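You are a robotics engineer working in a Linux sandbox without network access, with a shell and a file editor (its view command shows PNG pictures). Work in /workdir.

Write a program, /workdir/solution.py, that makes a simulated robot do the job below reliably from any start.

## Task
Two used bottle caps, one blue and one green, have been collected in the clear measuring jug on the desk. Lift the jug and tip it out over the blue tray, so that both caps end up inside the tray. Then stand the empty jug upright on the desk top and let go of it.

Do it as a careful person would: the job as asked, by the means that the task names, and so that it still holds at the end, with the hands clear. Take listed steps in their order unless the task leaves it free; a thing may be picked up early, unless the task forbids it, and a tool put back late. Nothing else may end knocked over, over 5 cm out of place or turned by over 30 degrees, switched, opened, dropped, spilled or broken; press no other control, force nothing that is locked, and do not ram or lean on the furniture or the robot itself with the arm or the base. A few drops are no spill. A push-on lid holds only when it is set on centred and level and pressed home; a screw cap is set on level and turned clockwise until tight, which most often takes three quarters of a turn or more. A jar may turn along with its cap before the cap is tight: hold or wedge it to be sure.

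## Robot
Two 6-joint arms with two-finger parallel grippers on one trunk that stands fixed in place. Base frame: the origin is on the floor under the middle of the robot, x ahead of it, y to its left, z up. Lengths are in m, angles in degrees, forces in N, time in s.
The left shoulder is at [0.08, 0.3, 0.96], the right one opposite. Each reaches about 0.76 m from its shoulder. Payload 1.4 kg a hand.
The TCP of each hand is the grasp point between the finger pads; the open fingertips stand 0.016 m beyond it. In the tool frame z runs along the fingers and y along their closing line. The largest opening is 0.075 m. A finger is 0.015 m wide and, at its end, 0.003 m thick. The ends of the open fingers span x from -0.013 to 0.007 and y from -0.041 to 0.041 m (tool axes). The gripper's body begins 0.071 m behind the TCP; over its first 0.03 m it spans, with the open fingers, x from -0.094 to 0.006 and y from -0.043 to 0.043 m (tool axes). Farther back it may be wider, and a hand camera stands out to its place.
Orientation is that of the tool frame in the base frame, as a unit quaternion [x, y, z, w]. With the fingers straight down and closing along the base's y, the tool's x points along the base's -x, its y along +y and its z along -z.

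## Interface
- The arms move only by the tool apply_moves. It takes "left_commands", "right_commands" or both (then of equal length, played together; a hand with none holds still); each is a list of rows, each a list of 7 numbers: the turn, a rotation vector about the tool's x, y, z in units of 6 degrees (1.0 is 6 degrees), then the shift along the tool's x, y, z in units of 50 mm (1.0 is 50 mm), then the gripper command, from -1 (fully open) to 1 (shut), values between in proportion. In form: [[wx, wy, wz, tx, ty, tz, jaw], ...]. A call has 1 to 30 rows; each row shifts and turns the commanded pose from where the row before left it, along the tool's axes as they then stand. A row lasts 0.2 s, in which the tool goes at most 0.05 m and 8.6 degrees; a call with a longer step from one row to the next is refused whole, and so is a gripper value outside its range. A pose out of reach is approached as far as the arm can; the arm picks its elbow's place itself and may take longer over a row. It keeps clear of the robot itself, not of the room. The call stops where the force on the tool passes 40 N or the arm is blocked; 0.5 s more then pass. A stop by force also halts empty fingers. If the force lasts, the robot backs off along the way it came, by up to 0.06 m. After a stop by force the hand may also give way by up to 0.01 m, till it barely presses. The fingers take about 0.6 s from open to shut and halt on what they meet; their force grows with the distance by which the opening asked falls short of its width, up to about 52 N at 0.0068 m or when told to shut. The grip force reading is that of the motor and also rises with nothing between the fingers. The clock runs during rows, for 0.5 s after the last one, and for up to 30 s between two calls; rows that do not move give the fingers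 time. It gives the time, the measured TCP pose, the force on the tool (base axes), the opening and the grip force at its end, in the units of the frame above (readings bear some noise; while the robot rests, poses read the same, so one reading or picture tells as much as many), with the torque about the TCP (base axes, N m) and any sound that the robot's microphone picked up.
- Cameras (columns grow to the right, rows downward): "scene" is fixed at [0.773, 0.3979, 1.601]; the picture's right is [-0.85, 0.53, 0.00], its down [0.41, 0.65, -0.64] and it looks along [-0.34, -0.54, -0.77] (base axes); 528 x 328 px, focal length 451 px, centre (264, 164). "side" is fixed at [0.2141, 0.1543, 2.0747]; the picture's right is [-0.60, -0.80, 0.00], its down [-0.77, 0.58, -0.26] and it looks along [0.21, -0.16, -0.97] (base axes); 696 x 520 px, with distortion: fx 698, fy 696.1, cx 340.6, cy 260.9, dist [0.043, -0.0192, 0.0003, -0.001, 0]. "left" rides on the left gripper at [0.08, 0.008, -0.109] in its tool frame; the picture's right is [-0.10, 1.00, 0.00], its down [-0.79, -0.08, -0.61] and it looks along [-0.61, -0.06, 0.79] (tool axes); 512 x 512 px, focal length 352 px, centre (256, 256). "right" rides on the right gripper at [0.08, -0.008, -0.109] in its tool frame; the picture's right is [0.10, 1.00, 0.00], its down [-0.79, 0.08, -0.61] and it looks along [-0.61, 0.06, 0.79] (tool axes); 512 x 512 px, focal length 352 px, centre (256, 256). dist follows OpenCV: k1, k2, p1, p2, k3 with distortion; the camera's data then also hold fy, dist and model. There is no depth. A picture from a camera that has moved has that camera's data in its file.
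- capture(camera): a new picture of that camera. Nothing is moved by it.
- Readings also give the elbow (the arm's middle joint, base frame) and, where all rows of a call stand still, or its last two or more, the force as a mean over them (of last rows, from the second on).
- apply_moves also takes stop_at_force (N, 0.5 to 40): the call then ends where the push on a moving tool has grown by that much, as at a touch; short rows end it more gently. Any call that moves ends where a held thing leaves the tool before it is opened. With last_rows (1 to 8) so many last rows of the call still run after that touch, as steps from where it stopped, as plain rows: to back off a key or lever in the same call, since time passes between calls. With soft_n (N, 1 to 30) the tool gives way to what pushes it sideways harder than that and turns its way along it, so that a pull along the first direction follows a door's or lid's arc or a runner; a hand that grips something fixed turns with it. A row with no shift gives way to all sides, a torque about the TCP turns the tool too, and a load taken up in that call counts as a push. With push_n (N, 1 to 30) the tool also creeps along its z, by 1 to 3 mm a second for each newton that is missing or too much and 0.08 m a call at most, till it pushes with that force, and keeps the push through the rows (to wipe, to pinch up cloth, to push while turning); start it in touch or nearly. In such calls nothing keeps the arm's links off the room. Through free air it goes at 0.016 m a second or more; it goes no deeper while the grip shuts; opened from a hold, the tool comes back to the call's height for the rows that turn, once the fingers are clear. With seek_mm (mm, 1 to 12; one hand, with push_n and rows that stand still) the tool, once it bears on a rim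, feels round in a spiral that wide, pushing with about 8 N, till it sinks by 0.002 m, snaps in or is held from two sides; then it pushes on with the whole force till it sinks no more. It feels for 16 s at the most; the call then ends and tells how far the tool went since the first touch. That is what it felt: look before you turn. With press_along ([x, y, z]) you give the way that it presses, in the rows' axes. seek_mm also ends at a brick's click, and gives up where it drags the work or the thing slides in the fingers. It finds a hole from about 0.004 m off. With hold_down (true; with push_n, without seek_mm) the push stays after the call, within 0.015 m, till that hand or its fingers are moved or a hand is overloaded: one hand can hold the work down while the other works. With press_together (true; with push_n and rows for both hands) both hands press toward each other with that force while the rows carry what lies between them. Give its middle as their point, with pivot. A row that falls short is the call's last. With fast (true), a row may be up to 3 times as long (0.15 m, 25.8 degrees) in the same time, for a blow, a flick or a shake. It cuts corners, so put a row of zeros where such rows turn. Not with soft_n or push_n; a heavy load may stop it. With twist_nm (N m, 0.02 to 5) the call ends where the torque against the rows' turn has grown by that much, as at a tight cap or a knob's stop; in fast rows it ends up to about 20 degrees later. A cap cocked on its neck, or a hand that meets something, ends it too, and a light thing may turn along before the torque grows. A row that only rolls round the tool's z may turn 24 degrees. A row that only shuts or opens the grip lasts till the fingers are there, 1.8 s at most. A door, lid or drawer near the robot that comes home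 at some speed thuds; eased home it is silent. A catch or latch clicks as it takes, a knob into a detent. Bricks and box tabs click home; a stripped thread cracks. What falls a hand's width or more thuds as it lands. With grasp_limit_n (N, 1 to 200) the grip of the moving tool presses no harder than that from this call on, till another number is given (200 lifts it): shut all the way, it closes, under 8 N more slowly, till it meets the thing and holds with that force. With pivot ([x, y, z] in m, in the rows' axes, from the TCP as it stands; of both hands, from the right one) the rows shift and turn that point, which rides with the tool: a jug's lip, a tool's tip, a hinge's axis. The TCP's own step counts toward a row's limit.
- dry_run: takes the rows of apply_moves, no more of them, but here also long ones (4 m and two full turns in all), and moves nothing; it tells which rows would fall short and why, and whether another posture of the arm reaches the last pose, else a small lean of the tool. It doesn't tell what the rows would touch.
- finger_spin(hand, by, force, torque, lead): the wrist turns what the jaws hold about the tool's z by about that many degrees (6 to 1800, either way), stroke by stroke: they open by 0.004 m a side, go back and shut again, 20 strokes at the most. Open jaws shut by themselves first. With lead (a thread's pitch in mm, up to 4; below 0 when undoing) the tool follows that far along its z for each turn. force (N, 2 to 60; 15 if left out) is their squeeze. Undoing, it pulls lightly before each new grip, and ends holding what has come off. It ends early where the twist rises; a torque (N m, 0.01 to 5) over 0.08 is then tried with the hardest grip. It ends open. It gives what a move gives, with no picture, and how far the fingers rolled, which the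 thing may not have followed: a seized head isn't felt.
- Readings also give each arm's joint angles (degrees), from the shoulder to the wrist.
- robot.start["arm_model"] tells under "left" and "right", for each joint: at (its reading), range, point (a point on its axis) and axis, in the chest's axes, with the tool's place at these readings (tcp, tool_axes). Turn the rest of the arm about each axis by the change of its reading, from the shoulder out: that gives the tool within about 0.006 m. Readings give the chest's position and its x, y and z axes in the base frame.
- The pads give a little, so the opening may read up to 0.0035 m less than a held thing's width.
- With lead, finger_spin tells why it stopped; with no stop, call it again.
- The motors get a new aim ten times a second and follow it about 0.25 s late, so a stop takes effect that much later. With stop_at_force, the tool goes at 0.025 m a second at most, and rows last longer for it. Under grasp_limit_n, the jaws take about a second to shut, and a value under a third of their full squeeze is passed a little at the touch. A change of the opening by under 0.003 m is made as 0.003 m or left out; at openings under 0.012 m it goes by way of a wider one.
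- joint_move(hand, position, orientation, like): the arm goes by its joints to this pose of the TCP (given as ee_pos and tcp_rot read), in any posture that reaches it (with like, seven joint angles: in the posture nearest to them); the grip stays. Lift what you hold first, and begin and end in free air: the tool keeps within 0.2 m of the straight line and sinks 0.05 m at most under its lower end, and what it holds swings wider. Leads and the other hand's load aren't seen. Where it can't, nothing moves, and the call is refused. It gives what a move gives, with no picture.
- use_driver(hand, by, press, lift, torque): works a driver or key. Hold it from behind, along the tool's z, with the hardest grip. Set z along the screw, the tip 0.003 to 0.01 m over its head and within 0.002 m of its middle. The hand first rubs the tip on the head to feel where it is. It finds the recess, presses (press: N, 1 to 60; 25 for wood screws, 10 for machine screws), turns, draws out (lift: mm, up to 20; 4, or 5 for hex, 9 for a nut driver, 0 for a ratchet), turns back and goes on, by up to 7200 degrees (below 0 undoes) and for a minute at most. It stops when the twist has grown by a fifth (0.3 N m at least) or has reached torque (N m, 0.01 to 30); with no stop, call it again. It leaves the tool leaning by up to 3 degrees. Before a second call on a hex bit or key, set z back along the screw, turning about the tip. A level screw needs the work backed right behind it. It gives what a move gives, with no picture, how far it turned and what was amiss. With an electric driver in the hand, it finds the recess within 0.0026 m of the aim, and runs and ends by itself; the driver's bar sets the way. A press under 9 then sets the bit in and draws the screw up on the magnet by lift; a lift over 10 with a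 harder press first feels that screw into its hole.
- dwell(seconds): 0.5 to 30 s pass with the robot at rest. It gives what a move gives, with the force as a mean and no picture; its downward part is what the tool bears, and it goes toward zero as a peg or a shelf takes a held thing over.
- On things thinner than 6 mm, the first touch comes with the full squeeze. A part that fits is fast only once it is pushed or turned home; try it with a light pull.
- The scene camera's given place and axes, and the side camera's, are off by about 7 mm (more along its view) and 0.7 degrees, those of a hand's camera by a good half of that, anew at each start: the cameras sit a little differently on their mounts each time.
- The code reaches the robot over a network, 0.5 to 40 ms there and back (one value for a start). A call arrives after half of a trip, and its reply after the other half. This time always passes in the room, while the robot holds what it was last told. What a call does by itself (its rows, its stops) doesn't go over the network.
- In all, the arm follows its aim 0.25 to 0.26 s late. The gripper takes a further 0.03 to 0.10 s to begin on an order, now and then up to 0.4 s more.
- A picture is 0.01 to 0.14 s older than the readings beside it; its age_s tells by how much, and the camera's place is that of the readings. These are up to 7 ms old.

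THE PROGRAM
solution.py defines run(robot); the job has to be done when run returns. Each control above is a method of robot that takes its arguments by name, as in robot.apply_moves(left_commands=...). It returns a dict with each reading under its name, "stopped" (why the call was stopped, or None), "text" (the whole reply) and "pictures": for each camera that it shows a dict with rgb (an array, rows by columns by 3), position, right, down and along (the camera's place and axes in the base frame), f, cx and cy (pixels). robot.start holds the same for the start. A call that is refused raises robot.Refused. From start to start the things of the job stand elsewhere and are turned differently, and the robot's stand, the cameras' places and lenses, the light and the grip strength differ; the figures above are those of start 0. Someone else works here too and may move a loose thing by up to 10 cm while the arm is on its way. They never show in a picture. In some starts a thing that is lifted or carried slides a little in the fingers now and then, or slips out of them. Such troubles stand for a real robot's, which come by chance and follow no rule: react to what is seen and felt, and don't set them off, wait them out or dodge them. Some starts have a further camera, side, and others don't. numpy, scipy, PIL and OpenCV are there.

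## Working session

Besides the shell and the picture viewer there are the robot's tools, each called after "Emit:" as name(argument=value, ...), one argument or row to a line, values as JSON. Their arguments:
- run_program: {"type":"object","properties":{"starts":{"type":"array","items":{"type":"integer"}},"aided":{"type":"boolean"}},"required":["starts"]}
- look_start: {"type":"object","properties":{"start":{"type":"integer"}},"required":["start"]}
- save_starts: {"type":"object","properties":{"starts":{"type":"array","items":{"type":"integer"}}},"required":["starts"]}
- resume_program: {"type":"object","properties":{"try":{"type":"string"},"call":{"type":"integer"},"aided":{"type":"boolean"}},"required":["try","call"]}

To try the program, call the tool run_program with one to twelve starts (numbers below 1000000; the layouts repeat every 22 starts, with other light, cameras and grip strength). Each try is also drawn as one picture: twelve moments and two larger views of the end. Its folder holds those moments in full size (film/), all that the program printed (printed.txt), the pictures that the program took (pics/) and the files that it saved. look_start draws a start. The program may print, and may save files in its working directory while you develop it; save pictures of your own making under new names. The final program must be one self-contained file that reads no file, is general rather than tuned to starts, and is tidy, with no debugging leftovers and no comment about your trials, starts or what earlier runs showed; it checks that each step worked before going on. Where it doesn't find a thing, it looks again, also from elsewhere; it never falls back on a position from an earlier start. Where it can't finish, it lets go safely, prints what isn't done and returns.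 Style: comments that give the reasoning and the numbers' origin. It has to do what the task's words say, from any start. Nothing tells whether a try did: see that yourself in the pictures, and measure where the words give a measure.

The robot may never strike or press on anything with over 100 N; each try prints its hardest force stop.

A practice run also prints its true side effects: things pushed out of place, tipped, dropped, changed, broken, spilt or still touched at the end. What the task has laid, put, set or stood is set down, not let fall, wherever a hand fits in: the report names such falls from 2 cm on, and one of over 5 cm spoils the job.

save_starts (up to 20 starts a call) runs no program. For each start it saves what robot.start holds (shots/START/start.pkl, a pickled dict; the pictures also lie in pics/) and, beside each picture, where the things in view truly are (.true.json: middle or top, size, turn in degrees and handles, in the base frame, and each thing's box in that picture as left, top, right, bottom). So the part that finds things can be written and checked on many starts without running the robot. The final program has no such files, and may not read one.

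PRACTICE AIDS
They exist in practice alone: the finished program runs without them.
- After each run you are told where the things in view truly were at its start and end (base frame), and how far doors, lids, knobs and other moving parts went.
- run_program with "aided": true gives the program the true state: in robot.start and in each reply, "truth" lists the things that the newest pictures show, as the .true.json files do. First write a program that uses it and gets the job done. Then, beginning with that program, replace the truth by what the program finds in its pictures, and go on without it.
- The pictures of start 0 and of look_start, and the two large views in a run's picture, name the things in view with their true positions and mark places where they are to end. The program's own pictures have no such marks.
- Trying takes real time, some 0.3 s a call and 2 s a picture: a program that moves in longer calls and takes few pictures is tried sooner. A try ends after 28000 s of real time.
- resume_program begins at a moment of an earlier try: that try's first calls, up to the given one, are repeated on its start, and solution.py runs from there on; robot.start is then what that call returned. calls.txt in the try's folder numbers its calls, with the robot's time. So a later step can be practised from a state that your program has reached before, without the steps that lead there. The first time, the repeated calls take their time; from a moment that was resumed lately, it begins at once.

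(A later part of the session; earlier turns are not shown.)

```bash
cd /workdir; cat > lst.py <<'E'
import json,glob,pickle,sys,os
for s in sorted(int(x) for x in os.listdir('shots')):
    T={}
    for f in glob.glob(f'shots/{s}/pics/*.true.json'):
        for t in json.load(open(f))['things']:
            T[(t['name'],tuple(t.get('centre',t.get('top',[]))))]=t
    st=pickle.load(open(f'shots/{s}/start.pkl','rb'))
    print('==',s,list(st['pictures']),st['left_ee_pos'],st['right_ee_pos'],st['chest position'])
    for k,t in T.items():
        if 'jug' in t['name'] or 'tray' in t['name'] or s<3:
            print('   ',t['name'],k[1],t.get('size'),t.get('yaw'),t.get('tilt'),t.get('foot_top_z'),t.get('handles'))
    print('    others',[(k[0],k[1]) for k,t in T.items() if not('jug' in t['name'] or 'tray' in t['name'] or 'cap' in t['name'])])
E
python3 lst.py 
```

```text
== 0 ['scene', 'right', 'left', 'side'] [0.3977, 0.3026, 0.885] [0.3977, -0.2994, 0.8844] [-0.0001, -0.0002, 0.9601]
    measuring jug (0.721, -0.014, 0.833) [0.173, 0.12, 0.145] -90.0 1 [0.76, 0.906] [[0.721, -0.095, 0.84]]
    plastic tray (0.452, -0.026, 0.782) [0.27, 0.228, 0.045] -7.0 0 [0.76, 0.805] None
    used bottle cap (0.74, -0.02, 0.77) [0.031, 0.03, 0.012] -90.0 1 [0.764, 0.777] None
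    used bottle cap (0.7, 0.02, 0.771) [0.031, 0.03, 0.012] -90.0 1 [0.764, 0.777] None
    plaster flake (0.659, 0.038, 0.761) [0.03, 0.021, 0.002] -90.0 0 [0.76, 0.762] None
    desk bin pedal (0.749, 0.52, 0.789) None None None None [[0.675, 0.52, 0.798]]
    others [('plaster flake', (0.659, 0.038, 0.761)), ('desk bin pedal', (0.749, 0.52, 0.789))]
== 1 ['scene', 'right', 'left', 'side'] [0.3977, 0.3015, 0.8853] [0.3969, -0.3002, 0.8844] [0.0001, -0.0001, 0.9601]
    measuring jug (0.721, -0.014, 0.833) [0.173, 0.12, 0.145] -90.0 1 [0.76, 0.906] [[0.721, -0.095, 0.84]]
    plastic tray (0.445, 0.015, 0.782) [0.27, 0.228, 0.045] -173.0 0 [0.76, 0.805] None
    used bottle cap (0.74, -0.02, 0.77) [0.031, 0.03, 0.012] -90.0 1 [0.764, 0.777] None
    used bottle cap (0.7, 0.02, 0.771) [0.031, 0.03, 0.012] -90.0 1 [0.764, 0.777] None
    grey desk (0.78, 0.45, 0.76) [1.32, 0.4] -90.0 None None None
    plaster flake (0.659, 0.038, 0.761) [0.03, 0.021, 0.002] -90.0 0 [0.76, 0.762] None
    desk bin pedal (0.749, 0.52, 0.789) None None None None [[0.675, 0.52, 0.798]]
    others [('grey desk', (0.78, 0.45, 0.76)), ('plaster flake', (0.659, 0.038, 0.761)), ('desk bin pedal', (0.749, 0.52, 0.789))]
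== 2 ['scene', 'right', 'left', 'side'] [0.3986, 0.3036, 0.8852] [0.3975, -0.3002, 0.8845] [-0.0001, -0.0001, 0.9599]
    measuring jug (0.721, 0.036, 0.833) [0.173, 0.12, 0.145] -90.0 1 [0.76, 0.906] [[0.721, -0.045, 0.84]]
    plastic tray (0.482, -0.022, 0.782) [0.27, 0.228, 0.045] 77.0 0 [0.76, 0.805] None
    used bottle cap (0.74, 0.03, 0.77) [0.031, 0.03, 0.012] -90.0 1 [0.764, 0.777] None
    used bottle cap (0.7, 0.07, 0.771) [0.031, 0.03, 0.012] -90.0 1 [0.764, 0.777] None
    grey desk (0.78, 0.5, 0.76) [1.32, 0.4] -90.0 None None None
    plaster flake (0.659, 0.088, 0.761) [0.03, 0.021, 0.002] -90.0 0 [0.76, 0.762] None
    plaster flake (0.698, 0.038, 0.76) [0.012, 0.01, 0.001] -13.0 1 [0.76, 0.761] None
    kitchen scale tare button (0.604, -0.675, 0.929) None None None None [[0.604, -0.675, 0.931]]
    kitchen scale (0.69, -0.62, 0.919) [0.17, 0.22, 0.018] -90.0 0 [0.91, 0.928] None
    others [('grey desk', (0.78, 0.5, 0.76)), ('plaster flake', (0.659, 0.088, 0.761)), ('plaster flake', (0.698, 0.038, 0.76)), ('kitchen scale tare button', (0.604, -0.675, 0.929)), ('kitchen scale', (0.69, -0.62, 0.919))]
== 3 ['scene', 'right', 'left', 'side'] [0.3971, 0.3032, 0.8854] [0.3979, -0.2997, 0.8842] [0.0001, -0.0001, 0.96]
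    measuring jug (0.771, -0.014, 0.833) [0.173, 0.12, 0.145] -90.0 1 [0.76, 0.906] [[0.771, -0.095, 0.84]]
    plastic tray (0.489, 0.014, 0.782) [0.27, 0.228, 0.045] 96.0 0 [0.76, 0.805] None
    others [('plaster flake', (0.709, 0.038, 0.761))]
== 4 ['scene', 'right', 'left', 'side'] [0.3973, 0.3007, 0.8852] [0.3984, -0.3029, 0.8846] [-0.0, 0.0002, 0.9601]
    measuring jug (0.671, -0.014, 0.833) [0.173, 0.12, 0.145] -90.0 1 [0.76, 0.906] [[0.671, -0.095, 0.84]]
    plastic tray (0.416, 0.079, 0.782) [0.27, 0.228, 0.045] -135.0 0 [0.76, 0.805] None
    others [('grey desk', (0.73, 0.45, 0.76)), ('plaster flake', (0.609, 0.038, 0.761)), ('desk bin pedal', (0.699, 0.52, 0.789)), ('pedal bin', (0.765, 0.52, 0.916)), ('kitchen scale', (0.64, -0.67, 0.919))]
== 5 ['scene', 'right', 'left', 'side'] [0.3968, 0.2978, 0.8851] [0.3981, -0.3024, 0.8848] [0.0001, 0.0002, 0.9601]
    measuring jug (0.771, -0.014, 0.833) [0.173, 0.12, 0.145] -90.0 1 [0.76, 0.906] [[0.771, -0.095, 0.84]]
    plastic tray (0.512, -0.054, 0.782) [0.27, 0.228, 0.045] -121.0 0 [0.76, 0.805] None
    others [('grey desk', (0.83, 0.45, 0.76)), ('plaster flake', (0.709, 0.038, 0.761))]
== 6 ['scene', 'right', 'left', 'side'] [0.3965, 0.3031, 0.8859] [0.3978, -0.3027, 0.8845] [-0.0001, 0.0, 0.96]
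    measuring jug (0.721, -0.014, 0.833) [0.173, 0.12, 0.145] -90.0 1 [0.76, 0.906] [[0.721, -0.095, 0.84]]
    plastic tray (0.458, 0.065, 0.782) [0.27, 0.228, 0.045] 94.0 0 [0.76, 0.805] None
    others [('grey desk', (0.78, 0.45, 0.76)), ('plaster flake', (0.659, 0.038, 0.761)), ('desk bin pedal', (0.749, 0.52, 0.789)), ('plaster flake', (0.698, -0.012, 0.76))]
== 7 ['scene', 'right', 'left', 'side'] [0.3964, 0.3027, 0.8856] [0.3997, -0.3029, 0.8848] [-0.0, 0.0001, 0.96]
    measuring jug (0.721, 0.036, 0.833) [0.173, 0.12, 0.145] -90.0 1 [0.76, 0.906] [[0.721, -0.045, 0.84]]
    plastic tray (0.443, 0.114, 0.782) [0.27, 0.228, 0.045] -77.0 0 [0.76, 0.805] None
    others [('grey desk', (0.78, 0.5, 0.76)), ('plaster flake', (0.659, 0.088, 0.761)), ('kitchen scale', (0.69, -0.62, 0.919))]
== 8 ['scene', 'right', 'left', 'side'] [0.397, 0.3031, 0.8848] [0.1879, -0.627, 0.8818] [0.0001, 0.0, 0.96]
    measuring jug (0.499, -0.52, 0.833) [0.173, 0.12, 0.145] -135.0 1 [0.76, 0.906] [[0.443, -0.577, 0.84]]
    plastic tray (0.395, -0.308, 0.782) [0.27, 0.228, 0.045] 60.0 0 [0.76, 0.805] None
    others [('grey desk', (0.87, -0.233, 0.76)), ('kitchen scale', (0.014, -0.962, 0.919)), ('plaster flake', (0.493, -0.439, 0.761)), ('plaster flake', (0.566, -0.548, 0.761))]
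== 9 ['scene', 'right', 'left', 'side'] [0.3967, 0.3011, 0.885] [0.3977, -0.2994, 0.8847] [0.0001, 0.0, 0.96]
    measuring jug (0.671, 0.036, 0.833) [0.173, 0.12, 0.145] -90.0 1 [0.76, 0.906] [[0.671, -0.045, 0.84]]
    plastic tray (0.408, -0.096, 0.782) [0.27, 0.228, 0.045] 174.0 0 [0.76, 0.805] None
    others [('grey desk', (0.73, 0.5, 0.76)), ('plaster flake', (0.609, 0.088, 0.761)), ('plaster flake', (0.648, 0.038, 0.76)), ('kitchen scale', (0.64, -0.62, 0.919)), ('desk bin pedal', (0.699, 0.57, 0.789)), ('plaster flake', (0.737, 0.063, 0.761))]
== 10 ['scene', 'right', 'left', 'side'] [0.3937, 0.3005, 0.891] [0.3973, -0.3007, 0.8849] [0.0003, -0.0002, 0.96]
    measuring jug (0.671, 0.036, 0.833) [0.173, 0.12, 0.145] -90.0 1 [0.76, 0.906] [[0.671, -0.045, 0.84]]
    plastic tray (0.397, 0.14, 0.782) [0.27, 0.228, 0.045] 82.0 0 [0.76, 0.805] None
    others [('grey desk', (0.73, 0.5, 0.76)), ('plaster flake', (0.609, 0.088, 0.761)), ('plaster flake', (0.648, 0.038, 0.76)), ('kitchen scale', (0.64, -0.62, 0.919)), ('desk bin pedal', (0.699, 0.57, 0.789)), ('plaster flake', (0.737, 0.063, 0.761))]
== 11 ['scene', 'right', 'left', 'side'] [0.3971, 0.2988, 0.8854] [0.3942, -0.3004, 0.8844] [0.0001, 0.0002, 0.9601]
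    measuring jug (0.721, -0.014, 0.833) [0.173, 0.12, 0.145] -90.0 1 [0.76, 0.906] [[0.721, -0.095, 0.84]]
    plastic tray (0.456, 0.071, 0.782) [0.27, 0.228, 0.045] 180.0 0 [0.76, 0.805] None
    others [('plaster flake', (0.659, 0.038, 0.761)), ('desk bin pedal', (0.749, 0.52, 0.789))]
== 12 ['scene', 'right', 'left', 'side'] [0.3989, 0.3008, 0.886] [0.3968, -0.3034, 0.8844] [0.0001, -0.0001, 0.9599]
    measuring jug (0.721, -0.014, 0.833) [0.173, 0.12, 0.145] -90.0 1 [0.76, 0.906] [[0.721, -0.095, 0.84]]
    plastic tray (0.478, 0.034, 0.782) [0.27, 0.228, 0.045] 118.0 0 [0.76, 0.805] None
    others [('grey desk', (0.78, 0.45, 0.76)), ('plaster flake', (0.659, 0.038, 0.761)), ('desk bin pedal', (0.749, 0.52, 0.789))]
== 13 ['scene', 'right', 'left', 'side'] [0.3976, 0.3013, 0.8859] [0.3988, -0.2997, 0.8845] [-0.0001, 0.0, 0.9598]
    measuring jug (0.671, -0.014, 0.833) [0.173, 0.12, 0.145] -90.0 1 [0.76, 0.906] [[0.671, -0.095, 0.84]]
    plastic tray (0.453, 0.001, 0.782) [0.27, 0.228, 0.045] -84.0 0 [0.76, 0.805] None
    others [('grey desk', (0.73, 0.45, 0.76)), ('plaster flake', (0.609, 0.038, 0.761)), ('desk bin pedal', (0.699, 0.52, 0.789)), ('plaster flake', (0.682, 0.053, 0.761)), ('plaster flake', (0.648, -0.012, 0.76)), ('pedal bin', (0.765, 0.52, 0.916))]
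== 14 ['scene', 'right', 'left', 'side'] [0.3964, 0.3027, 0.8865] [0.3975, -0.2998, 0.8845] [0.0, 0.0001, 0.9601]
    measuring jug (0.671, -0.014, 0.833) [0.173, 0.12, 0.145] -90.0 1 [0.76, 0.906] [[0.671, -0.095, 0.84]]
    plastic tray (0.385, 0.052, 0.782) [0.27, 0.228, 0.045] 172.0 0 [0.76, 0.805] None
    others [('grey desk', (0.73, 0.45, 0.76)), ('plaster flake', (0.609, 0.038, 0.761)), ('desk bin pedal', (0.699, 0.52, 0.789)), ('pedal bin', (0.765, 0.52, 0.916)), ('kitchen scale', (0.64, -0.67, 0.919))]
== 15 ['scene', 'right', 'left', 'side'] [0.3975, 0.2988, 0.8862] [0.3974, -0.3008, 0.8848] [0.0001, 0.0, 0.9599]
    measuring jug (0.721, -0.064, 0.833) [0.173, 0.12, 0.145] -90.0 1 [0.76, 0.906] [[0.721, -0.145, 0.84]]
    plastic tray (0.504, -0.103, 0.782) [0.27, 0.228, 0.045] 91.0 0 [0.76, 0.805] None
    others [('desk bin pedal', (0.749, 0.47, 0.789)), ('plaster flake', (0.659, -0.012, 0.761))]
== 16 ['scene', 'right', 'left', 'side'] [0.3976, 0.3032, 0.8843] [0.3975, -0.3028, 0.8822] [0.0, 0.0, 0.96]
    measuring jug (0.721, -0.064, 0.833) [0.173, 0.12, 0.145] -90.0 1 [0.76, 0.906] [[0.721, -0.145, 0.84]]
    plastic tray (0.459, 0.081, 0.782) [0.27, 0.228, 0.045] -33.0 0 [0.76, 0.805] None
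    others [('grey desk', (0.78, 0.4, 0.76)), ('desk bin pedal', (0.749, 0.47, 0.789)), ('plaster flake', (0.698, -0.062, 0.76)), ('plaster flake', (0.659, -0.012, 0.761))]
== 17 ['scene', 'right', 'left', 'side'] [0.3966, 0.2973, 0.8857] [0.398, -0.299, 0.8845] [-0.0, -0.0001, 0.9601]
    measuring jug (0.721, -0.064, 0.833) [0.173, 0.12, 0.145] -90.0 1 [0.76, 0.906] [[0.721, -0.145, 0.84]]
    plastic tray (0.466, 0.048, 0.782) [0.27, 0.228, 0.045] 96.0 0 [0.76, 0.805] None
    others [('grey desk', (0.78, 0.4, 0.76)), ('desk bin pedal', (0.749, 0.47, 0.789)), ('plaster flake', (0.659, -0.012, 0.761))]
== 18 ['scene', 'right', 'left', 'side'] [0.3996, 0.3011, 0.8853] [0.3984, -0.2996, 0.8844] [-0.0, -0.0, 0.9601]
    measuring jug (0.721, -0.014, 0.833) [0.173, 0.12, 0.145] -90.0 1 [0.76, 0.906] [[0.721, -0.095, 0.84]]
    plastic tray (0.46, -0.048, 0.782) [0.27, 0.228, 0.045] -96.0 0 [0.76, 0.805] None
    others [('grey desk', (0.78, 0.45, 0.76)), ('plaster flake', (0.659, 0.038, 0.761)), ('desk bin pedal', (0.749, 0.52, 0.789)), ('plaster flake', (0.732, 0.053, 0.761))]
== 19 ['scene', 'right', 'left', 'side'] [0.3985, 0.299, 0.8855] [0.3966, -0.3033, 0.8845] [0.0002, -0.0001, 0.9601]
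    measuring jug (0.771, -0.014, 0.833) [0.173, 0.12, 0.145] -90.0 1 [0.76, 0.906] [[0.771, -0.095, 0.84]]
    plastic tray (0.515, -0.069, 0.782) [0.27, 0.228, 0.045] 79.0 0 [0.76, 0.805] None
    others [('grey desk', (0.83, 0.45, 0.76)), ('plaster flake', (0.709, 0.038, 0.761))]
== 20 ['scene', 'right', 'left', 'side'] [0.3977, 0.2998, 0.885] [0.3998, -0.2993, 0.8849] [0.0, 0.0001, 0.9599]
    measuring jug (0.721, -0.014, 0.833) [0.173, 0.12, 0.145] -90.0 1 [0.76, 0.906] [[0.721, -0.095, 0.84]]
    plastic tray (0.508, 0.102, 0.782) [0.27, 0.228, 0.045] -78.0 0 [0.76, 0.805] None
    others [('plaster flake', (0.659, 0.038, 0.761)), ('desk bin pedal', (0.749, 0.52, 0.789)), ('plaster flake', (0.698, -0.012, 0.76))]
== 21 ['scene', 'right', 'left', 'side'] [0.3974, 0.3025, 0.885] [0.3966, -0.3003, 0.8842] [0.0001, -0.0001, 0.96]
    measuring jug (0.671, -0.014, 0.833) [0.173, 0.12, 0.145] -90.0 1 [0.76, 0.906] [[0.671, -0.095, 0.84]]
    plastic tray (0.406, -0.121, 0.782) [0.27, 0.228, 0.045] 147.0 0 [0.76, 0.805] None
    others [('grey desk', (0.73, 0.45, 0.76)), ('plaster flake', (0.609, 0.038, 0.761)), ('desk bin pedal', (0.699, 0.52, 0.789)), ('plaster flake', (0.648, -0.012, 0.76)), ('pedal bin', (0.765, 0.52, 0.916)), ('kitchen scale', (0.64, -0.67, 0.919))]
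== 22 ['scene', 'right', 'left', 'side'] [0.3975, 0.2997, 0.8854] [0.3977, -0.2993, 0.8841] [-0.0001, -0.0001, 0.9601]
    measuring jug (0.721, -0.014, 0.833) [0.173, 0.12, 0.145] -90.0 1 [0.76, 0.906] [[0.721, -0.095, 0.84]]
    plastic tray (0.452, -0.026, 0.782) [0.27, 0.228, 0.045] -7.0 0 [0.76, 0.805] None
    others [('plaster flake', (0.659, 0.038, 0.761)), ('desk bin pedal', (0.749, 0.52, 0.789))]
== 23 ['scene', 'right', 'left', 'side'] [0.398, 0.2993, 0.8852] [0.3965, -0.2998, 0.8839] [-0.0, 0.0001, 0.96]
    measuring jug (0.721, -0.014, 0.833) [0.173, 0.12, 0.145] -90.0 1 [0.76, 0.906] [[0.721, -0.095, 0.84]]
    plastic tray (0.445, 0.015, 0.782) [0.27, 0.228, 0.045] -173.0 0 [0.76, 0.805] None
    others [('plaster flake', (0.659, 0.038, 0.761)), ('desk bin pedal', (0.749, 0.52, 0.789))]
== 24 ['scene', 'right', 'left', 'side'] [0.3986, 0.3009, 0.8847] [0.3973, -0.3004, 0.8844] [-0.0003, 0.0, 0.96]
    measuring jug (0.721, 0.036, 0.833) [0.173, 0.12, 0.145] -90.0 1 [0.76, 0.906] [[0.721, -0.045, 0.84]]
    plastic tray (0.482, -0.022, 0.782) [0.27, 0.228, 0.045] 77.0 0 [0.76, 0.805] None
    others [('grey desk', (0.78, 0.5, 0.76)), ('plaster flake', (0.659, 0.088, 0.761))]
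== 25 ['scene', 'right', 'left', 'side'] [0.3967, 0.2993, 0.8853] [0.3981, -0.3018, 0.8839] [-0.0, 0.0001, 0.96]
    measuring jug (0.771, -0.014, 0.833) [0.173, 0.12, 0.145] -90.0 1 [0.76, 0.906] [[0.771, -0.095, 0.84]]
    plastic tray (0.489, 0.014, 0.782) [0.27, 0.228, 0.045] 96.0 0 [0.76, 0.805] None
    others [('grey desk', (0.83, 0.45, 0.76)), ('plaster flake', (0.709, 0.038, 0.761))]
== 26 ['scene', 'right', 'left', 'side'] [0.3975, 0.3008, 0.8852] [0.3985, -0.301, 0.8845] [0.0, 0.0001, 0.96]
    measuring jug (0.671, -0.014, 0.833) [0.173, 0.12, 0.145] -90.0 1 [0.76, 0.906] [[0.671, -0.095, 0.84]]
    plastic tray (0.416, 0.079, 0.782) [0.27, 0.228, 0.045] -135.0 0 [0.76, 0.805] None
    others [('grey desk', (0.73, 0.45, 0.76)), ('plaster flake', (0.609, 0.038, 0.761)), ('desk bin pedal', (0.699, 0.52, 0.789)), ('pedal bin', (0.765, 0.52, 0.916)), ('kitchen scale', (0.64, -0.67, 0.919))]
== 27 ['scene', 'right', 'left', 'side'] [0.3969, 0.2978, 0.8851] [0.3981, -0.3024, 0.8846] [0.0001, 0.0001, 0.9601]
    measuring jug (0.771, -0.014, 0.833) [0.173, 0.12, 0.145] -90.0 1 [0.76, 0.906] [[0.771, -0.095, 0.84]]
    plastic tray (0.512, -0.054, 0.782) [0.27, 0.228, 0.045] -121.0 0 [0.76, 0.805] None
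    others [('grey desk', (0.83, 0.45, 0.76)), ('plaster flake', (0.709, 0.038, 0.761))]
== 28 ['scene', 'right', 'left', 'side'] [0.3958, 0.3008, 0.8859] [0.3975, -0.3014, 0.8842] [-0.0001, 0.0, 0.9602]
    measuring jug (0.721, -0.014, 0.833) [0.173, 0.12, 0.145] -90.0 1 [0.76, 0.906] [[0.721, -0.095, 0.84]]
    plastic tray (0.458, 0.065, 0.782) [0.27, 0.228, 0.045] 94.0 0 [0.76, 0.805] None
    others [('plaster flake', (0.659, 0.038, 0.761)), ('desk bin pedal', (0.749, 0.52, 0.789))]
== 29 ['scene', 'right', 'left', 'side'] [0.3969, 0.2976, 0.8851] [0.3999, -0.2977, 0.8847] [-0.0001, -0.0001, 0.96]
    measuring jug (0.721, 0.036, 0.833) [0.173, 0.12, 0.145] -90.0 1 [0.76, 0.906] [[0.721, -0.045, 0.84]]
    plastic tray (0.443, 0.114, 0.782) [0.27, 0.228, 0.045] -77.0 0 [0.76, 0.805] None
    others [('plaster flake', (0.659, 0.088, 0.761)), ('kitchen scale', (0.69, -0.62, 0.919))]
== 30 ['scene', 'right', 'left', 'side'] [0.3968, 0.3031, 0.8846] [0.1879, -0.627, 0.8818] [-0.0002, 0.0, 0.9601]
    measuring jug (0.499, -0.52, 0.833) [0.173, 0.12, 0.145] -135.0 1 [0.76, 0.906] [[0.443, -0.577, 0.84]]
    plastic tray (0.395, -0.308, 0.782) [0.27, 0.228, 0.045] 60.0 0 [0.76, 0.805] None
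    others [('plaster flake', (0.485, -0.502, 0.76)), ('kitchen scale', (0.014, -0.962, 0.919)), ('plaster flake', (0.493, -0.439, 0.761)), ('plaster flake', (0.566, -0.548, 0.761))]
== 31 ['scene', 'right', 'left', 'side'] [0.3965, 0.3012, 0.8851] [0.3977, -0.3009, 0.8844] [0.0, 0.0001, 0.96]
    measuring jug (0.671, 0.036, 0.833) [0.173, 0.12, 0.145] -90.0 1 [0.76, 0.906] [[0.671, -0.045, 0.84]]
    plastic tray (0.408, -0.096, 0.782) [0.27, 0.228, 0.045] 174.0 0 [0.76, 0.805] None
    others [('grey desk', (0.73, 0.5, 0.76)), ('plaster flake', (0.609, 0.088, 0.761)), ('plaster flake', (0.682, 0.103, 0.761)), ('plaster flake', (0.648, 0.038, 0.76)), ('kitchen scale', (0.64, -0.62, 0.919)), ('desk bin pedal', (0.699, 0.57, 0.789)), ('plaster flake', (0.737, 0.063, 0.761))]
== 32 ['scene', 'right', 'left', 'side'] [0.394, 0.3004, 0.8909] [0.3971, -0.3008, 0.8848] [0.0, -0.0001, 0.9601]
    measuring jug (0.671, 0.036, 0.833) [0.173, 0.12, 0.145] -90.0 1 [0.76, 0.906] [[0.671, -0.045, 0.84]]
    plastic tray (0.397, 0.14, 0.782) [0.27, 0.228, 0.045] 82.0 0 [0.76, 0.805] None
    others [('grey desk', (0.73, 0.5, 0.76)), ('plaster flake', (0.609, 0.088, 0.761)), ('kitchen scale', (0.64, -0.62, 0.919)), ('desk bin pedal', (0.699, 0.57, 0.789)), ('plaster flake', (0.737, 0.063, 0.761))]
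== 33 ['scene', 'right', 'left', 'side'] [0.3974, 0.2996, 0.885] [0.3938, -0.2997, 0.884] [-0.0, 0.0001, 0.9599]
    measuring jug (0.721, -0.014, 0.833) [0.173, 0.12, 0.145] -90.0 1 [0.76, 0.906] [[0.721, -0.095, 0.84]]
    plastic tray (0.456, 0.071, 0.782) [0.27, 0.228, 0.045] 180.0 0 [0.76, 0.805] None
    others [('plaster flake', (0.659, 0.038, 0.761)), ('desk bin pedal', (0.749, 0.52, 0.789))]
== 34 ['scene', 'right', 'left', 'side'] [0.3984, 0.303, 0.8858] [0.3969, -0.3008, 0.8844] [0.0001, 0.0, 0.9599]
    measuring jug (0.721, -0.014, 0.833) [0.173, 0.12, 0.145] -90.0 1 [0.76, 0.906] [[0.721, -0.095, 0.84]]
    plastic tray (0.478, 0.034, 0.782) [0.27, 0.228, 0.045] 118.0 0 [0.76, 0.805] None
    others [('grey desk', (0.78, 0.45, 0.76)), ('plaster flake', (0.659, 0.038, 0.761)), ('desk bin pedal', (0.749, 0.52, 0.789)), ('plaster flake', (0.698, -0.012, 0.76))]
== 35 ['scene', 'right', 'left', 'side'] [0.3975, 0.2974, 0.8855] [0.3989, -0.2996, 0.8845] [0.0, 0.0001, 0.9599]
    measuring jug (0.671, -0.014, 0.833) [0.173, 0.12, 0.145] -90.0 1 [0.76, 0.906] [[0.671, -0.095, 0.84]]
    plastic tray (0.453, 0.001, 0.782) [0.27, 0.228, 0.045] -84.0 0 [0.76, 0.805] None
    others [('grey desk', (0.73, 0.45, 0.76)), ('plaster flake', (0.609, 0.038, 0.761)), ('desk bin pedal', (0.699, 0.52, 0.789)), ('pedal bin', (0.765, 0.52, 0.916)), ('kitchen scale', (0.64, -0.67, 0.919))]
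== 36 ['scene', 'right', 'left', 'side'] [0.3957, 0.3015, 0.8861] [0.3974, -0.3028, 0.8844] [-0.0, 0.0, 0.96]
    measuring jug (0.671, -0.014, 0.833) [0.173, 0.12, 0.145] -90.0 1 [0.76, 0.906] [[0.671, -0.095, 0.84]]
    plastic tray (0.385, 0.052, 0.782) [0.27, 0.228, 0.045] 172.0 0 [0.76, 0.805] None
    others [('plaster flake', (0.609, 0.038, 0.761)), ('desk bin pedal', (0.699, 0.52, 0.789)), ('pedal bin', (0.765, 0.52, 0.916)), ('kitchen scale', (0.64, -0.67, 0.919))]
== 37 ['scene', 'right', 'left', 'side'] [0.3984, 0.3008, 0.8856] [0.3975, -0.3006, 0.8845] [0.0001, -0.0, 0.9601]
    measuring jug (0.721, -0.064, 0.833) [0.173, 0.12, 0.145] -90.0 1 [0.76, 0.906] [[0.721, -0.145, 0.84]]
    plastic tray (0.504, -0.103, 0.782) [0.27, 0.228, 0.045] 91.0 0 [0.76, 0.805] None
    others [('grey desk', (0.78, 0.4, 0.76)), ('desk bin pedal', (0.749, 0.47, 0.789)), ('plaster flake', (0.659, -0.012, 0.761))]
== 38 ['scene', 'right', 'left', 'side'] [0.398, 0.3006, 0.8852] [0.3976, -0.3027, 0.8822] [0.0001, -0.0001, 0.96]
    measuring jug (0.721, -0.064, 0.833) [0.173, 0.12, 0.145] -90.0 1 [0.76, 0.906] [[0.721, -0.145, 0.84]]
    plastic tray (0.459, 0.081, 0.782) [0.27, 0.228, 0.045] -33.0 0 [0.76, 0.805] None
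    others [('grey desk', (0.78, 0.4, 0.76)), ('desk bin pedal', (0.749, 0.47, 0.789)), ('plaster flake', (0.659, -0.012, 0.761))]
== 39 ['scene', 'right', 'left', 'side'] [0.3968, 0.3031, 0.8855] [0.3981, -0.2991, 0.8845] [0.0001, -0.0, 0.96]
    measuring jug (0.721, -0.064, 0.833) [0.173, 0.12, 0.145] -90.0 1 [0.76, 0.906] [[0.721, -0.145, 0.84]]
    plastic tray (0.466, 0.048, 0.782) [0.27, 0.228, 0.045] 96.0 0 [0.76, 0.805] None
    others [('desk bin pedal', (0.749, 0.47, 0.789)), ('plaster flake', (0.659, -0.012, 0.761))]
```

```bash
cd /workdir; cat > mont.py <<'E'
import sys,cv2,numpy as np,os
def mont(files,out,cols,w=None,labels=None):
    ims=[cv2.imread(f) if isinstance(f,str) else f for f in files]
    ims=[i if i is not None else np.zeros((100,100,3),np.uint8) for i in ims]
    if w: ims=[cv2.resize(i,(w,int(i.shape[0]*w/i.shape[1])),interpolation=cv2.INTER_AREA if w<i.shape[1] else cv2.INTER_CUBIC) for i in ims]
    H=max(i.shape[0] for i in ims);W=max(i.shape[1] for i in ims)
    rows=(len(ims)+cols-1)//cols
    M=np.zeros((rows*H,cols*W,3),np.uint8)
    for k,i in enumerate(ims):
        r,c=divmod(k,cols);M[r*H:r*H+i.shape[0],c*W:c*W+i.shape[1]]=i
        if labels: cv2.putText(M,str(labels[k]),(c*W+3,r*H+16),0,0.55,(0,255,255),2)
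    cv2.imwrite(out,M)
if __name__=='__main__':
    cam=sys.argv[1];a,b=int(sys.argv[2]),int(sys.argv[3])
    mont([f'shots/{s}/pics/000_{cam}.png' for s in range(a,b)],sys.argv[4],int(sys.argv[5]),int(sys.argv[6]),list(range(a,b)))
E
mkdir -p v; python3 mont.py scene 0 12 v/a.png 3 528;python3 mont.py scene 12 24 v/b.png 3 528; python3 mont.py side 0 12 v/c.png 3 560
```

```text
(no output)
```

View /workdir/v/a.png

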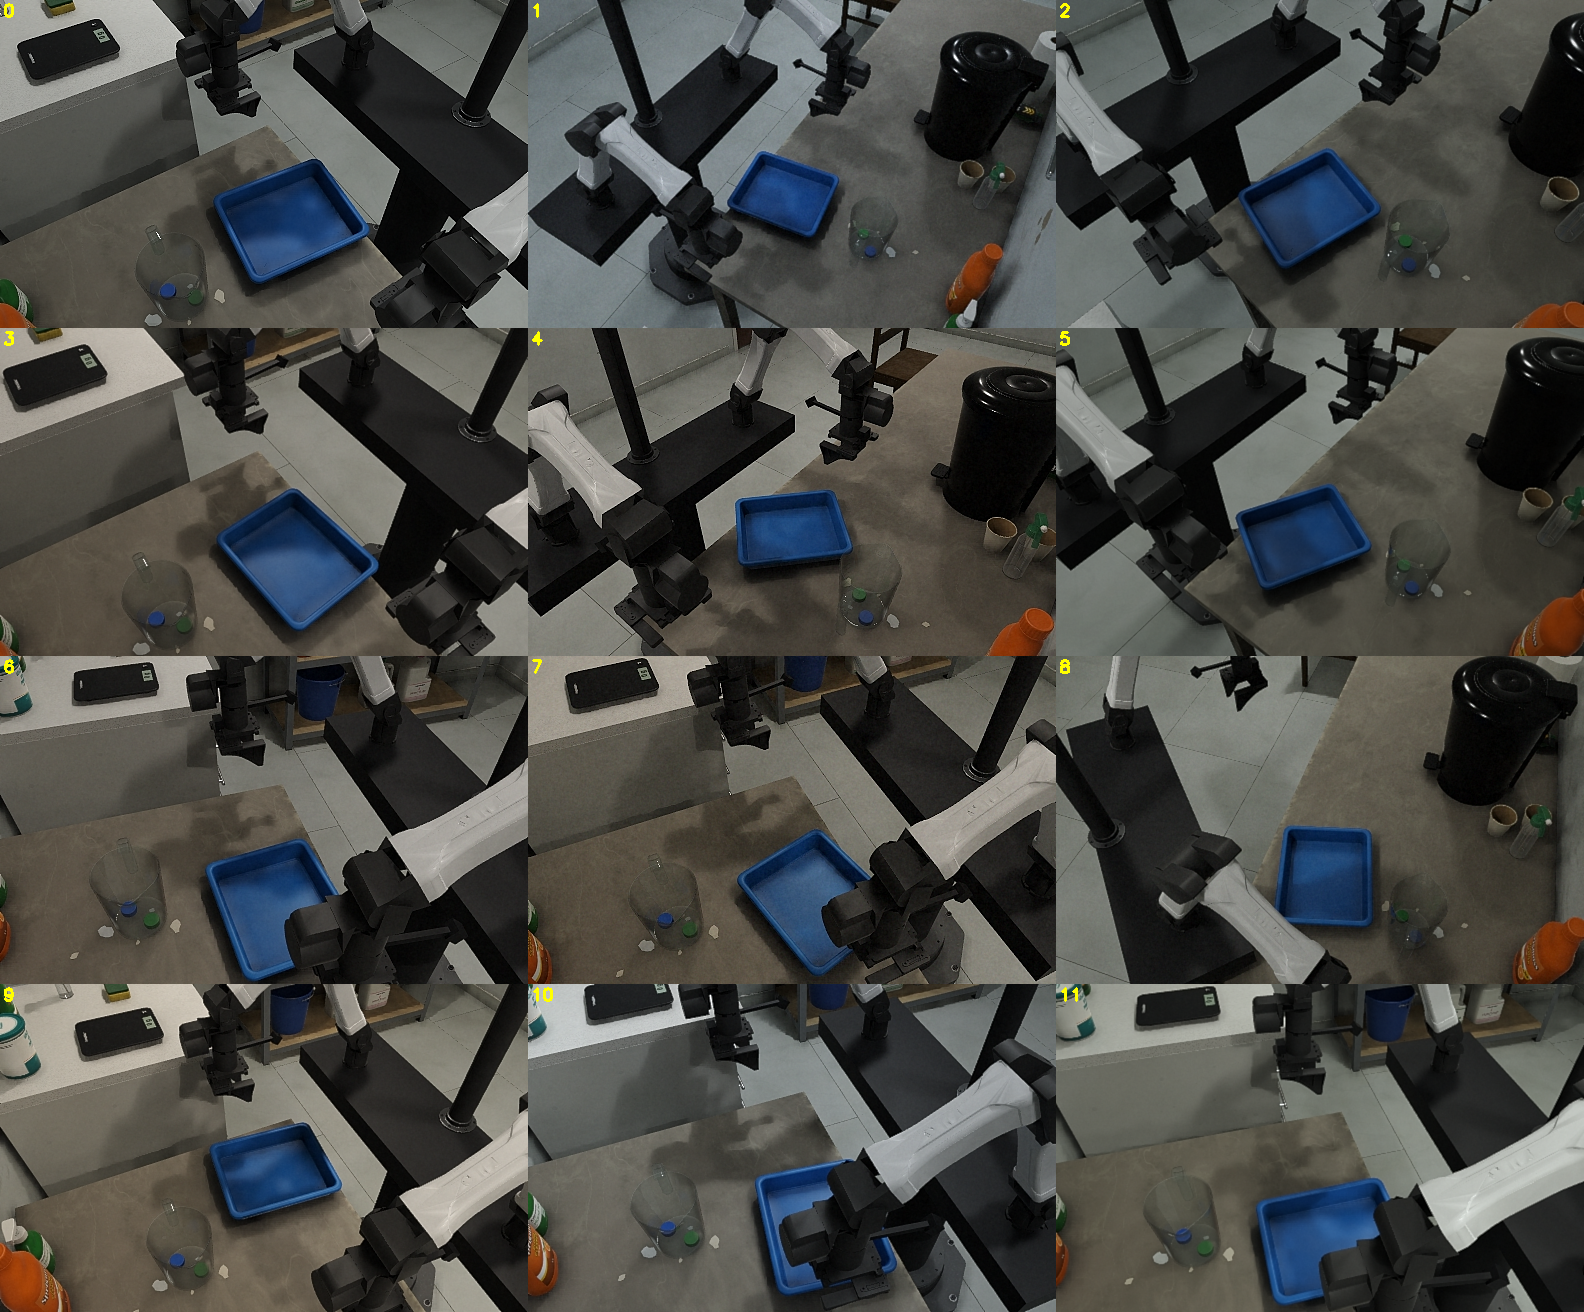

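View /workdir/v/b.png

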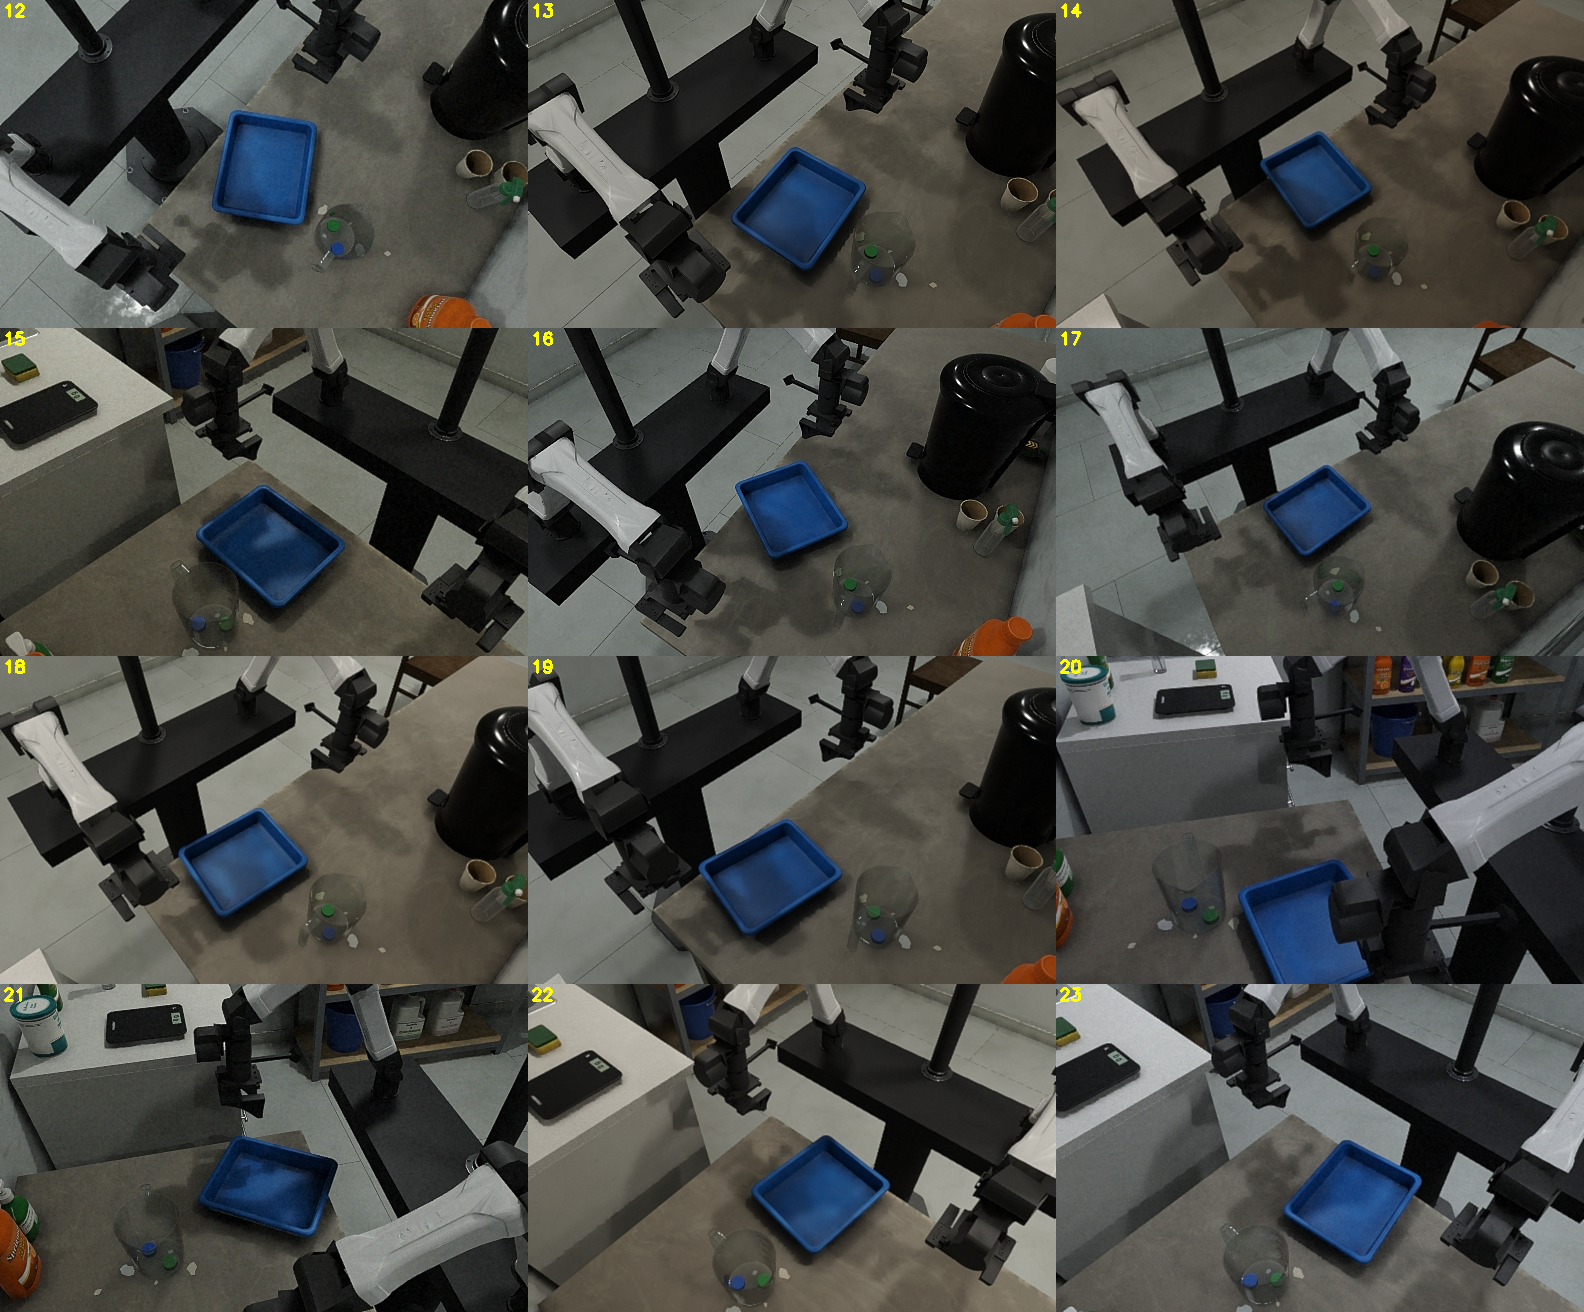

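View /workdir/v/c.png

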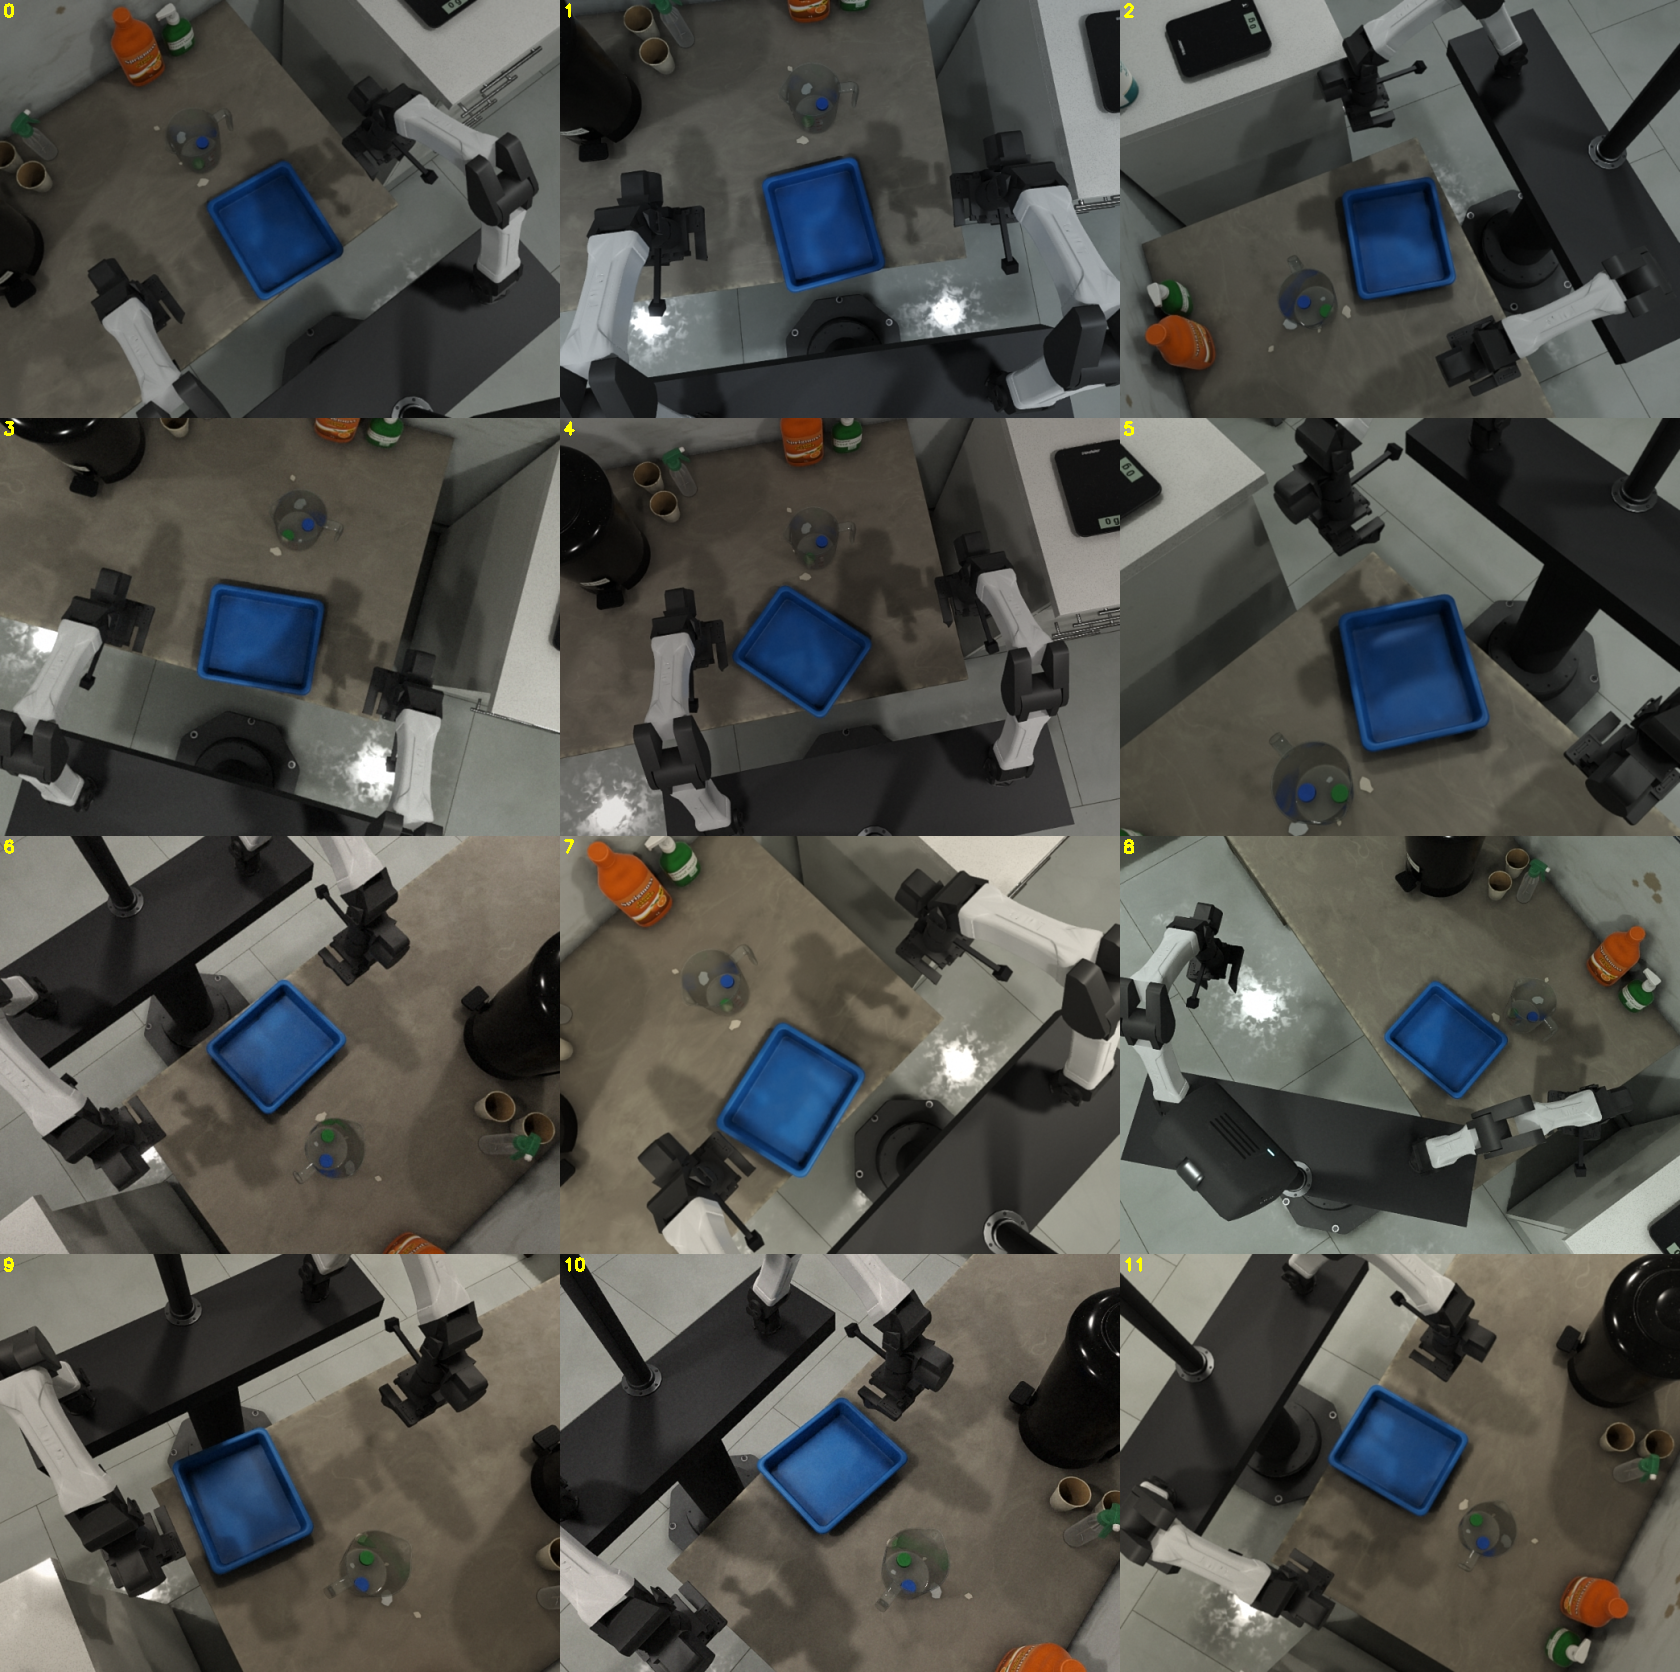

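```bash
cd /workdir; cat > crop.py <<'E'
import json,cv2,sys,numpy as np
from mont import mont
ims=[];lab=[]
for s in range(int(sys.argv[1]),int(sys.argv[2])):
  for cam in ['scene','side']:
    try: T=json.load(open(f'shots/{s}/pics/000_{cam}.true.json'))['things']
    except: continue
    j=[t for t in T if 'jug' in t['name']]
    if not j or 'box' not in j[0]: continue
    b=j[0]['box'];cx,cy=(b[0]+b[2])//2,(b[1]+b[3])//2
    im=cv2.imread(f'shots/{s}/pics/000_{cam}.png');im=cv2.copyMakeBorder(im,80,80,80,80,0)
    c=im[cy+80-65:cy+80+65,cx+80-65:cx+80+65].astype(float)
    c=np.clip(c*130/np.median(c),0,255).astype(np.uint8)
    ims.append(cv2.resize(c,None,fx=3,fy=3,interpolation=cv2.INTER_CUBIC));lab.append(f'{s}{cam}')
mont(ims,'v/a.png',4,None,lab)
E
python3 crop.py 0 8; grep -L side shots/*/pics/000_scene.json | wc -l; ls shots/*/pics/000_side.png | wc -l
```

```text
40
40
```

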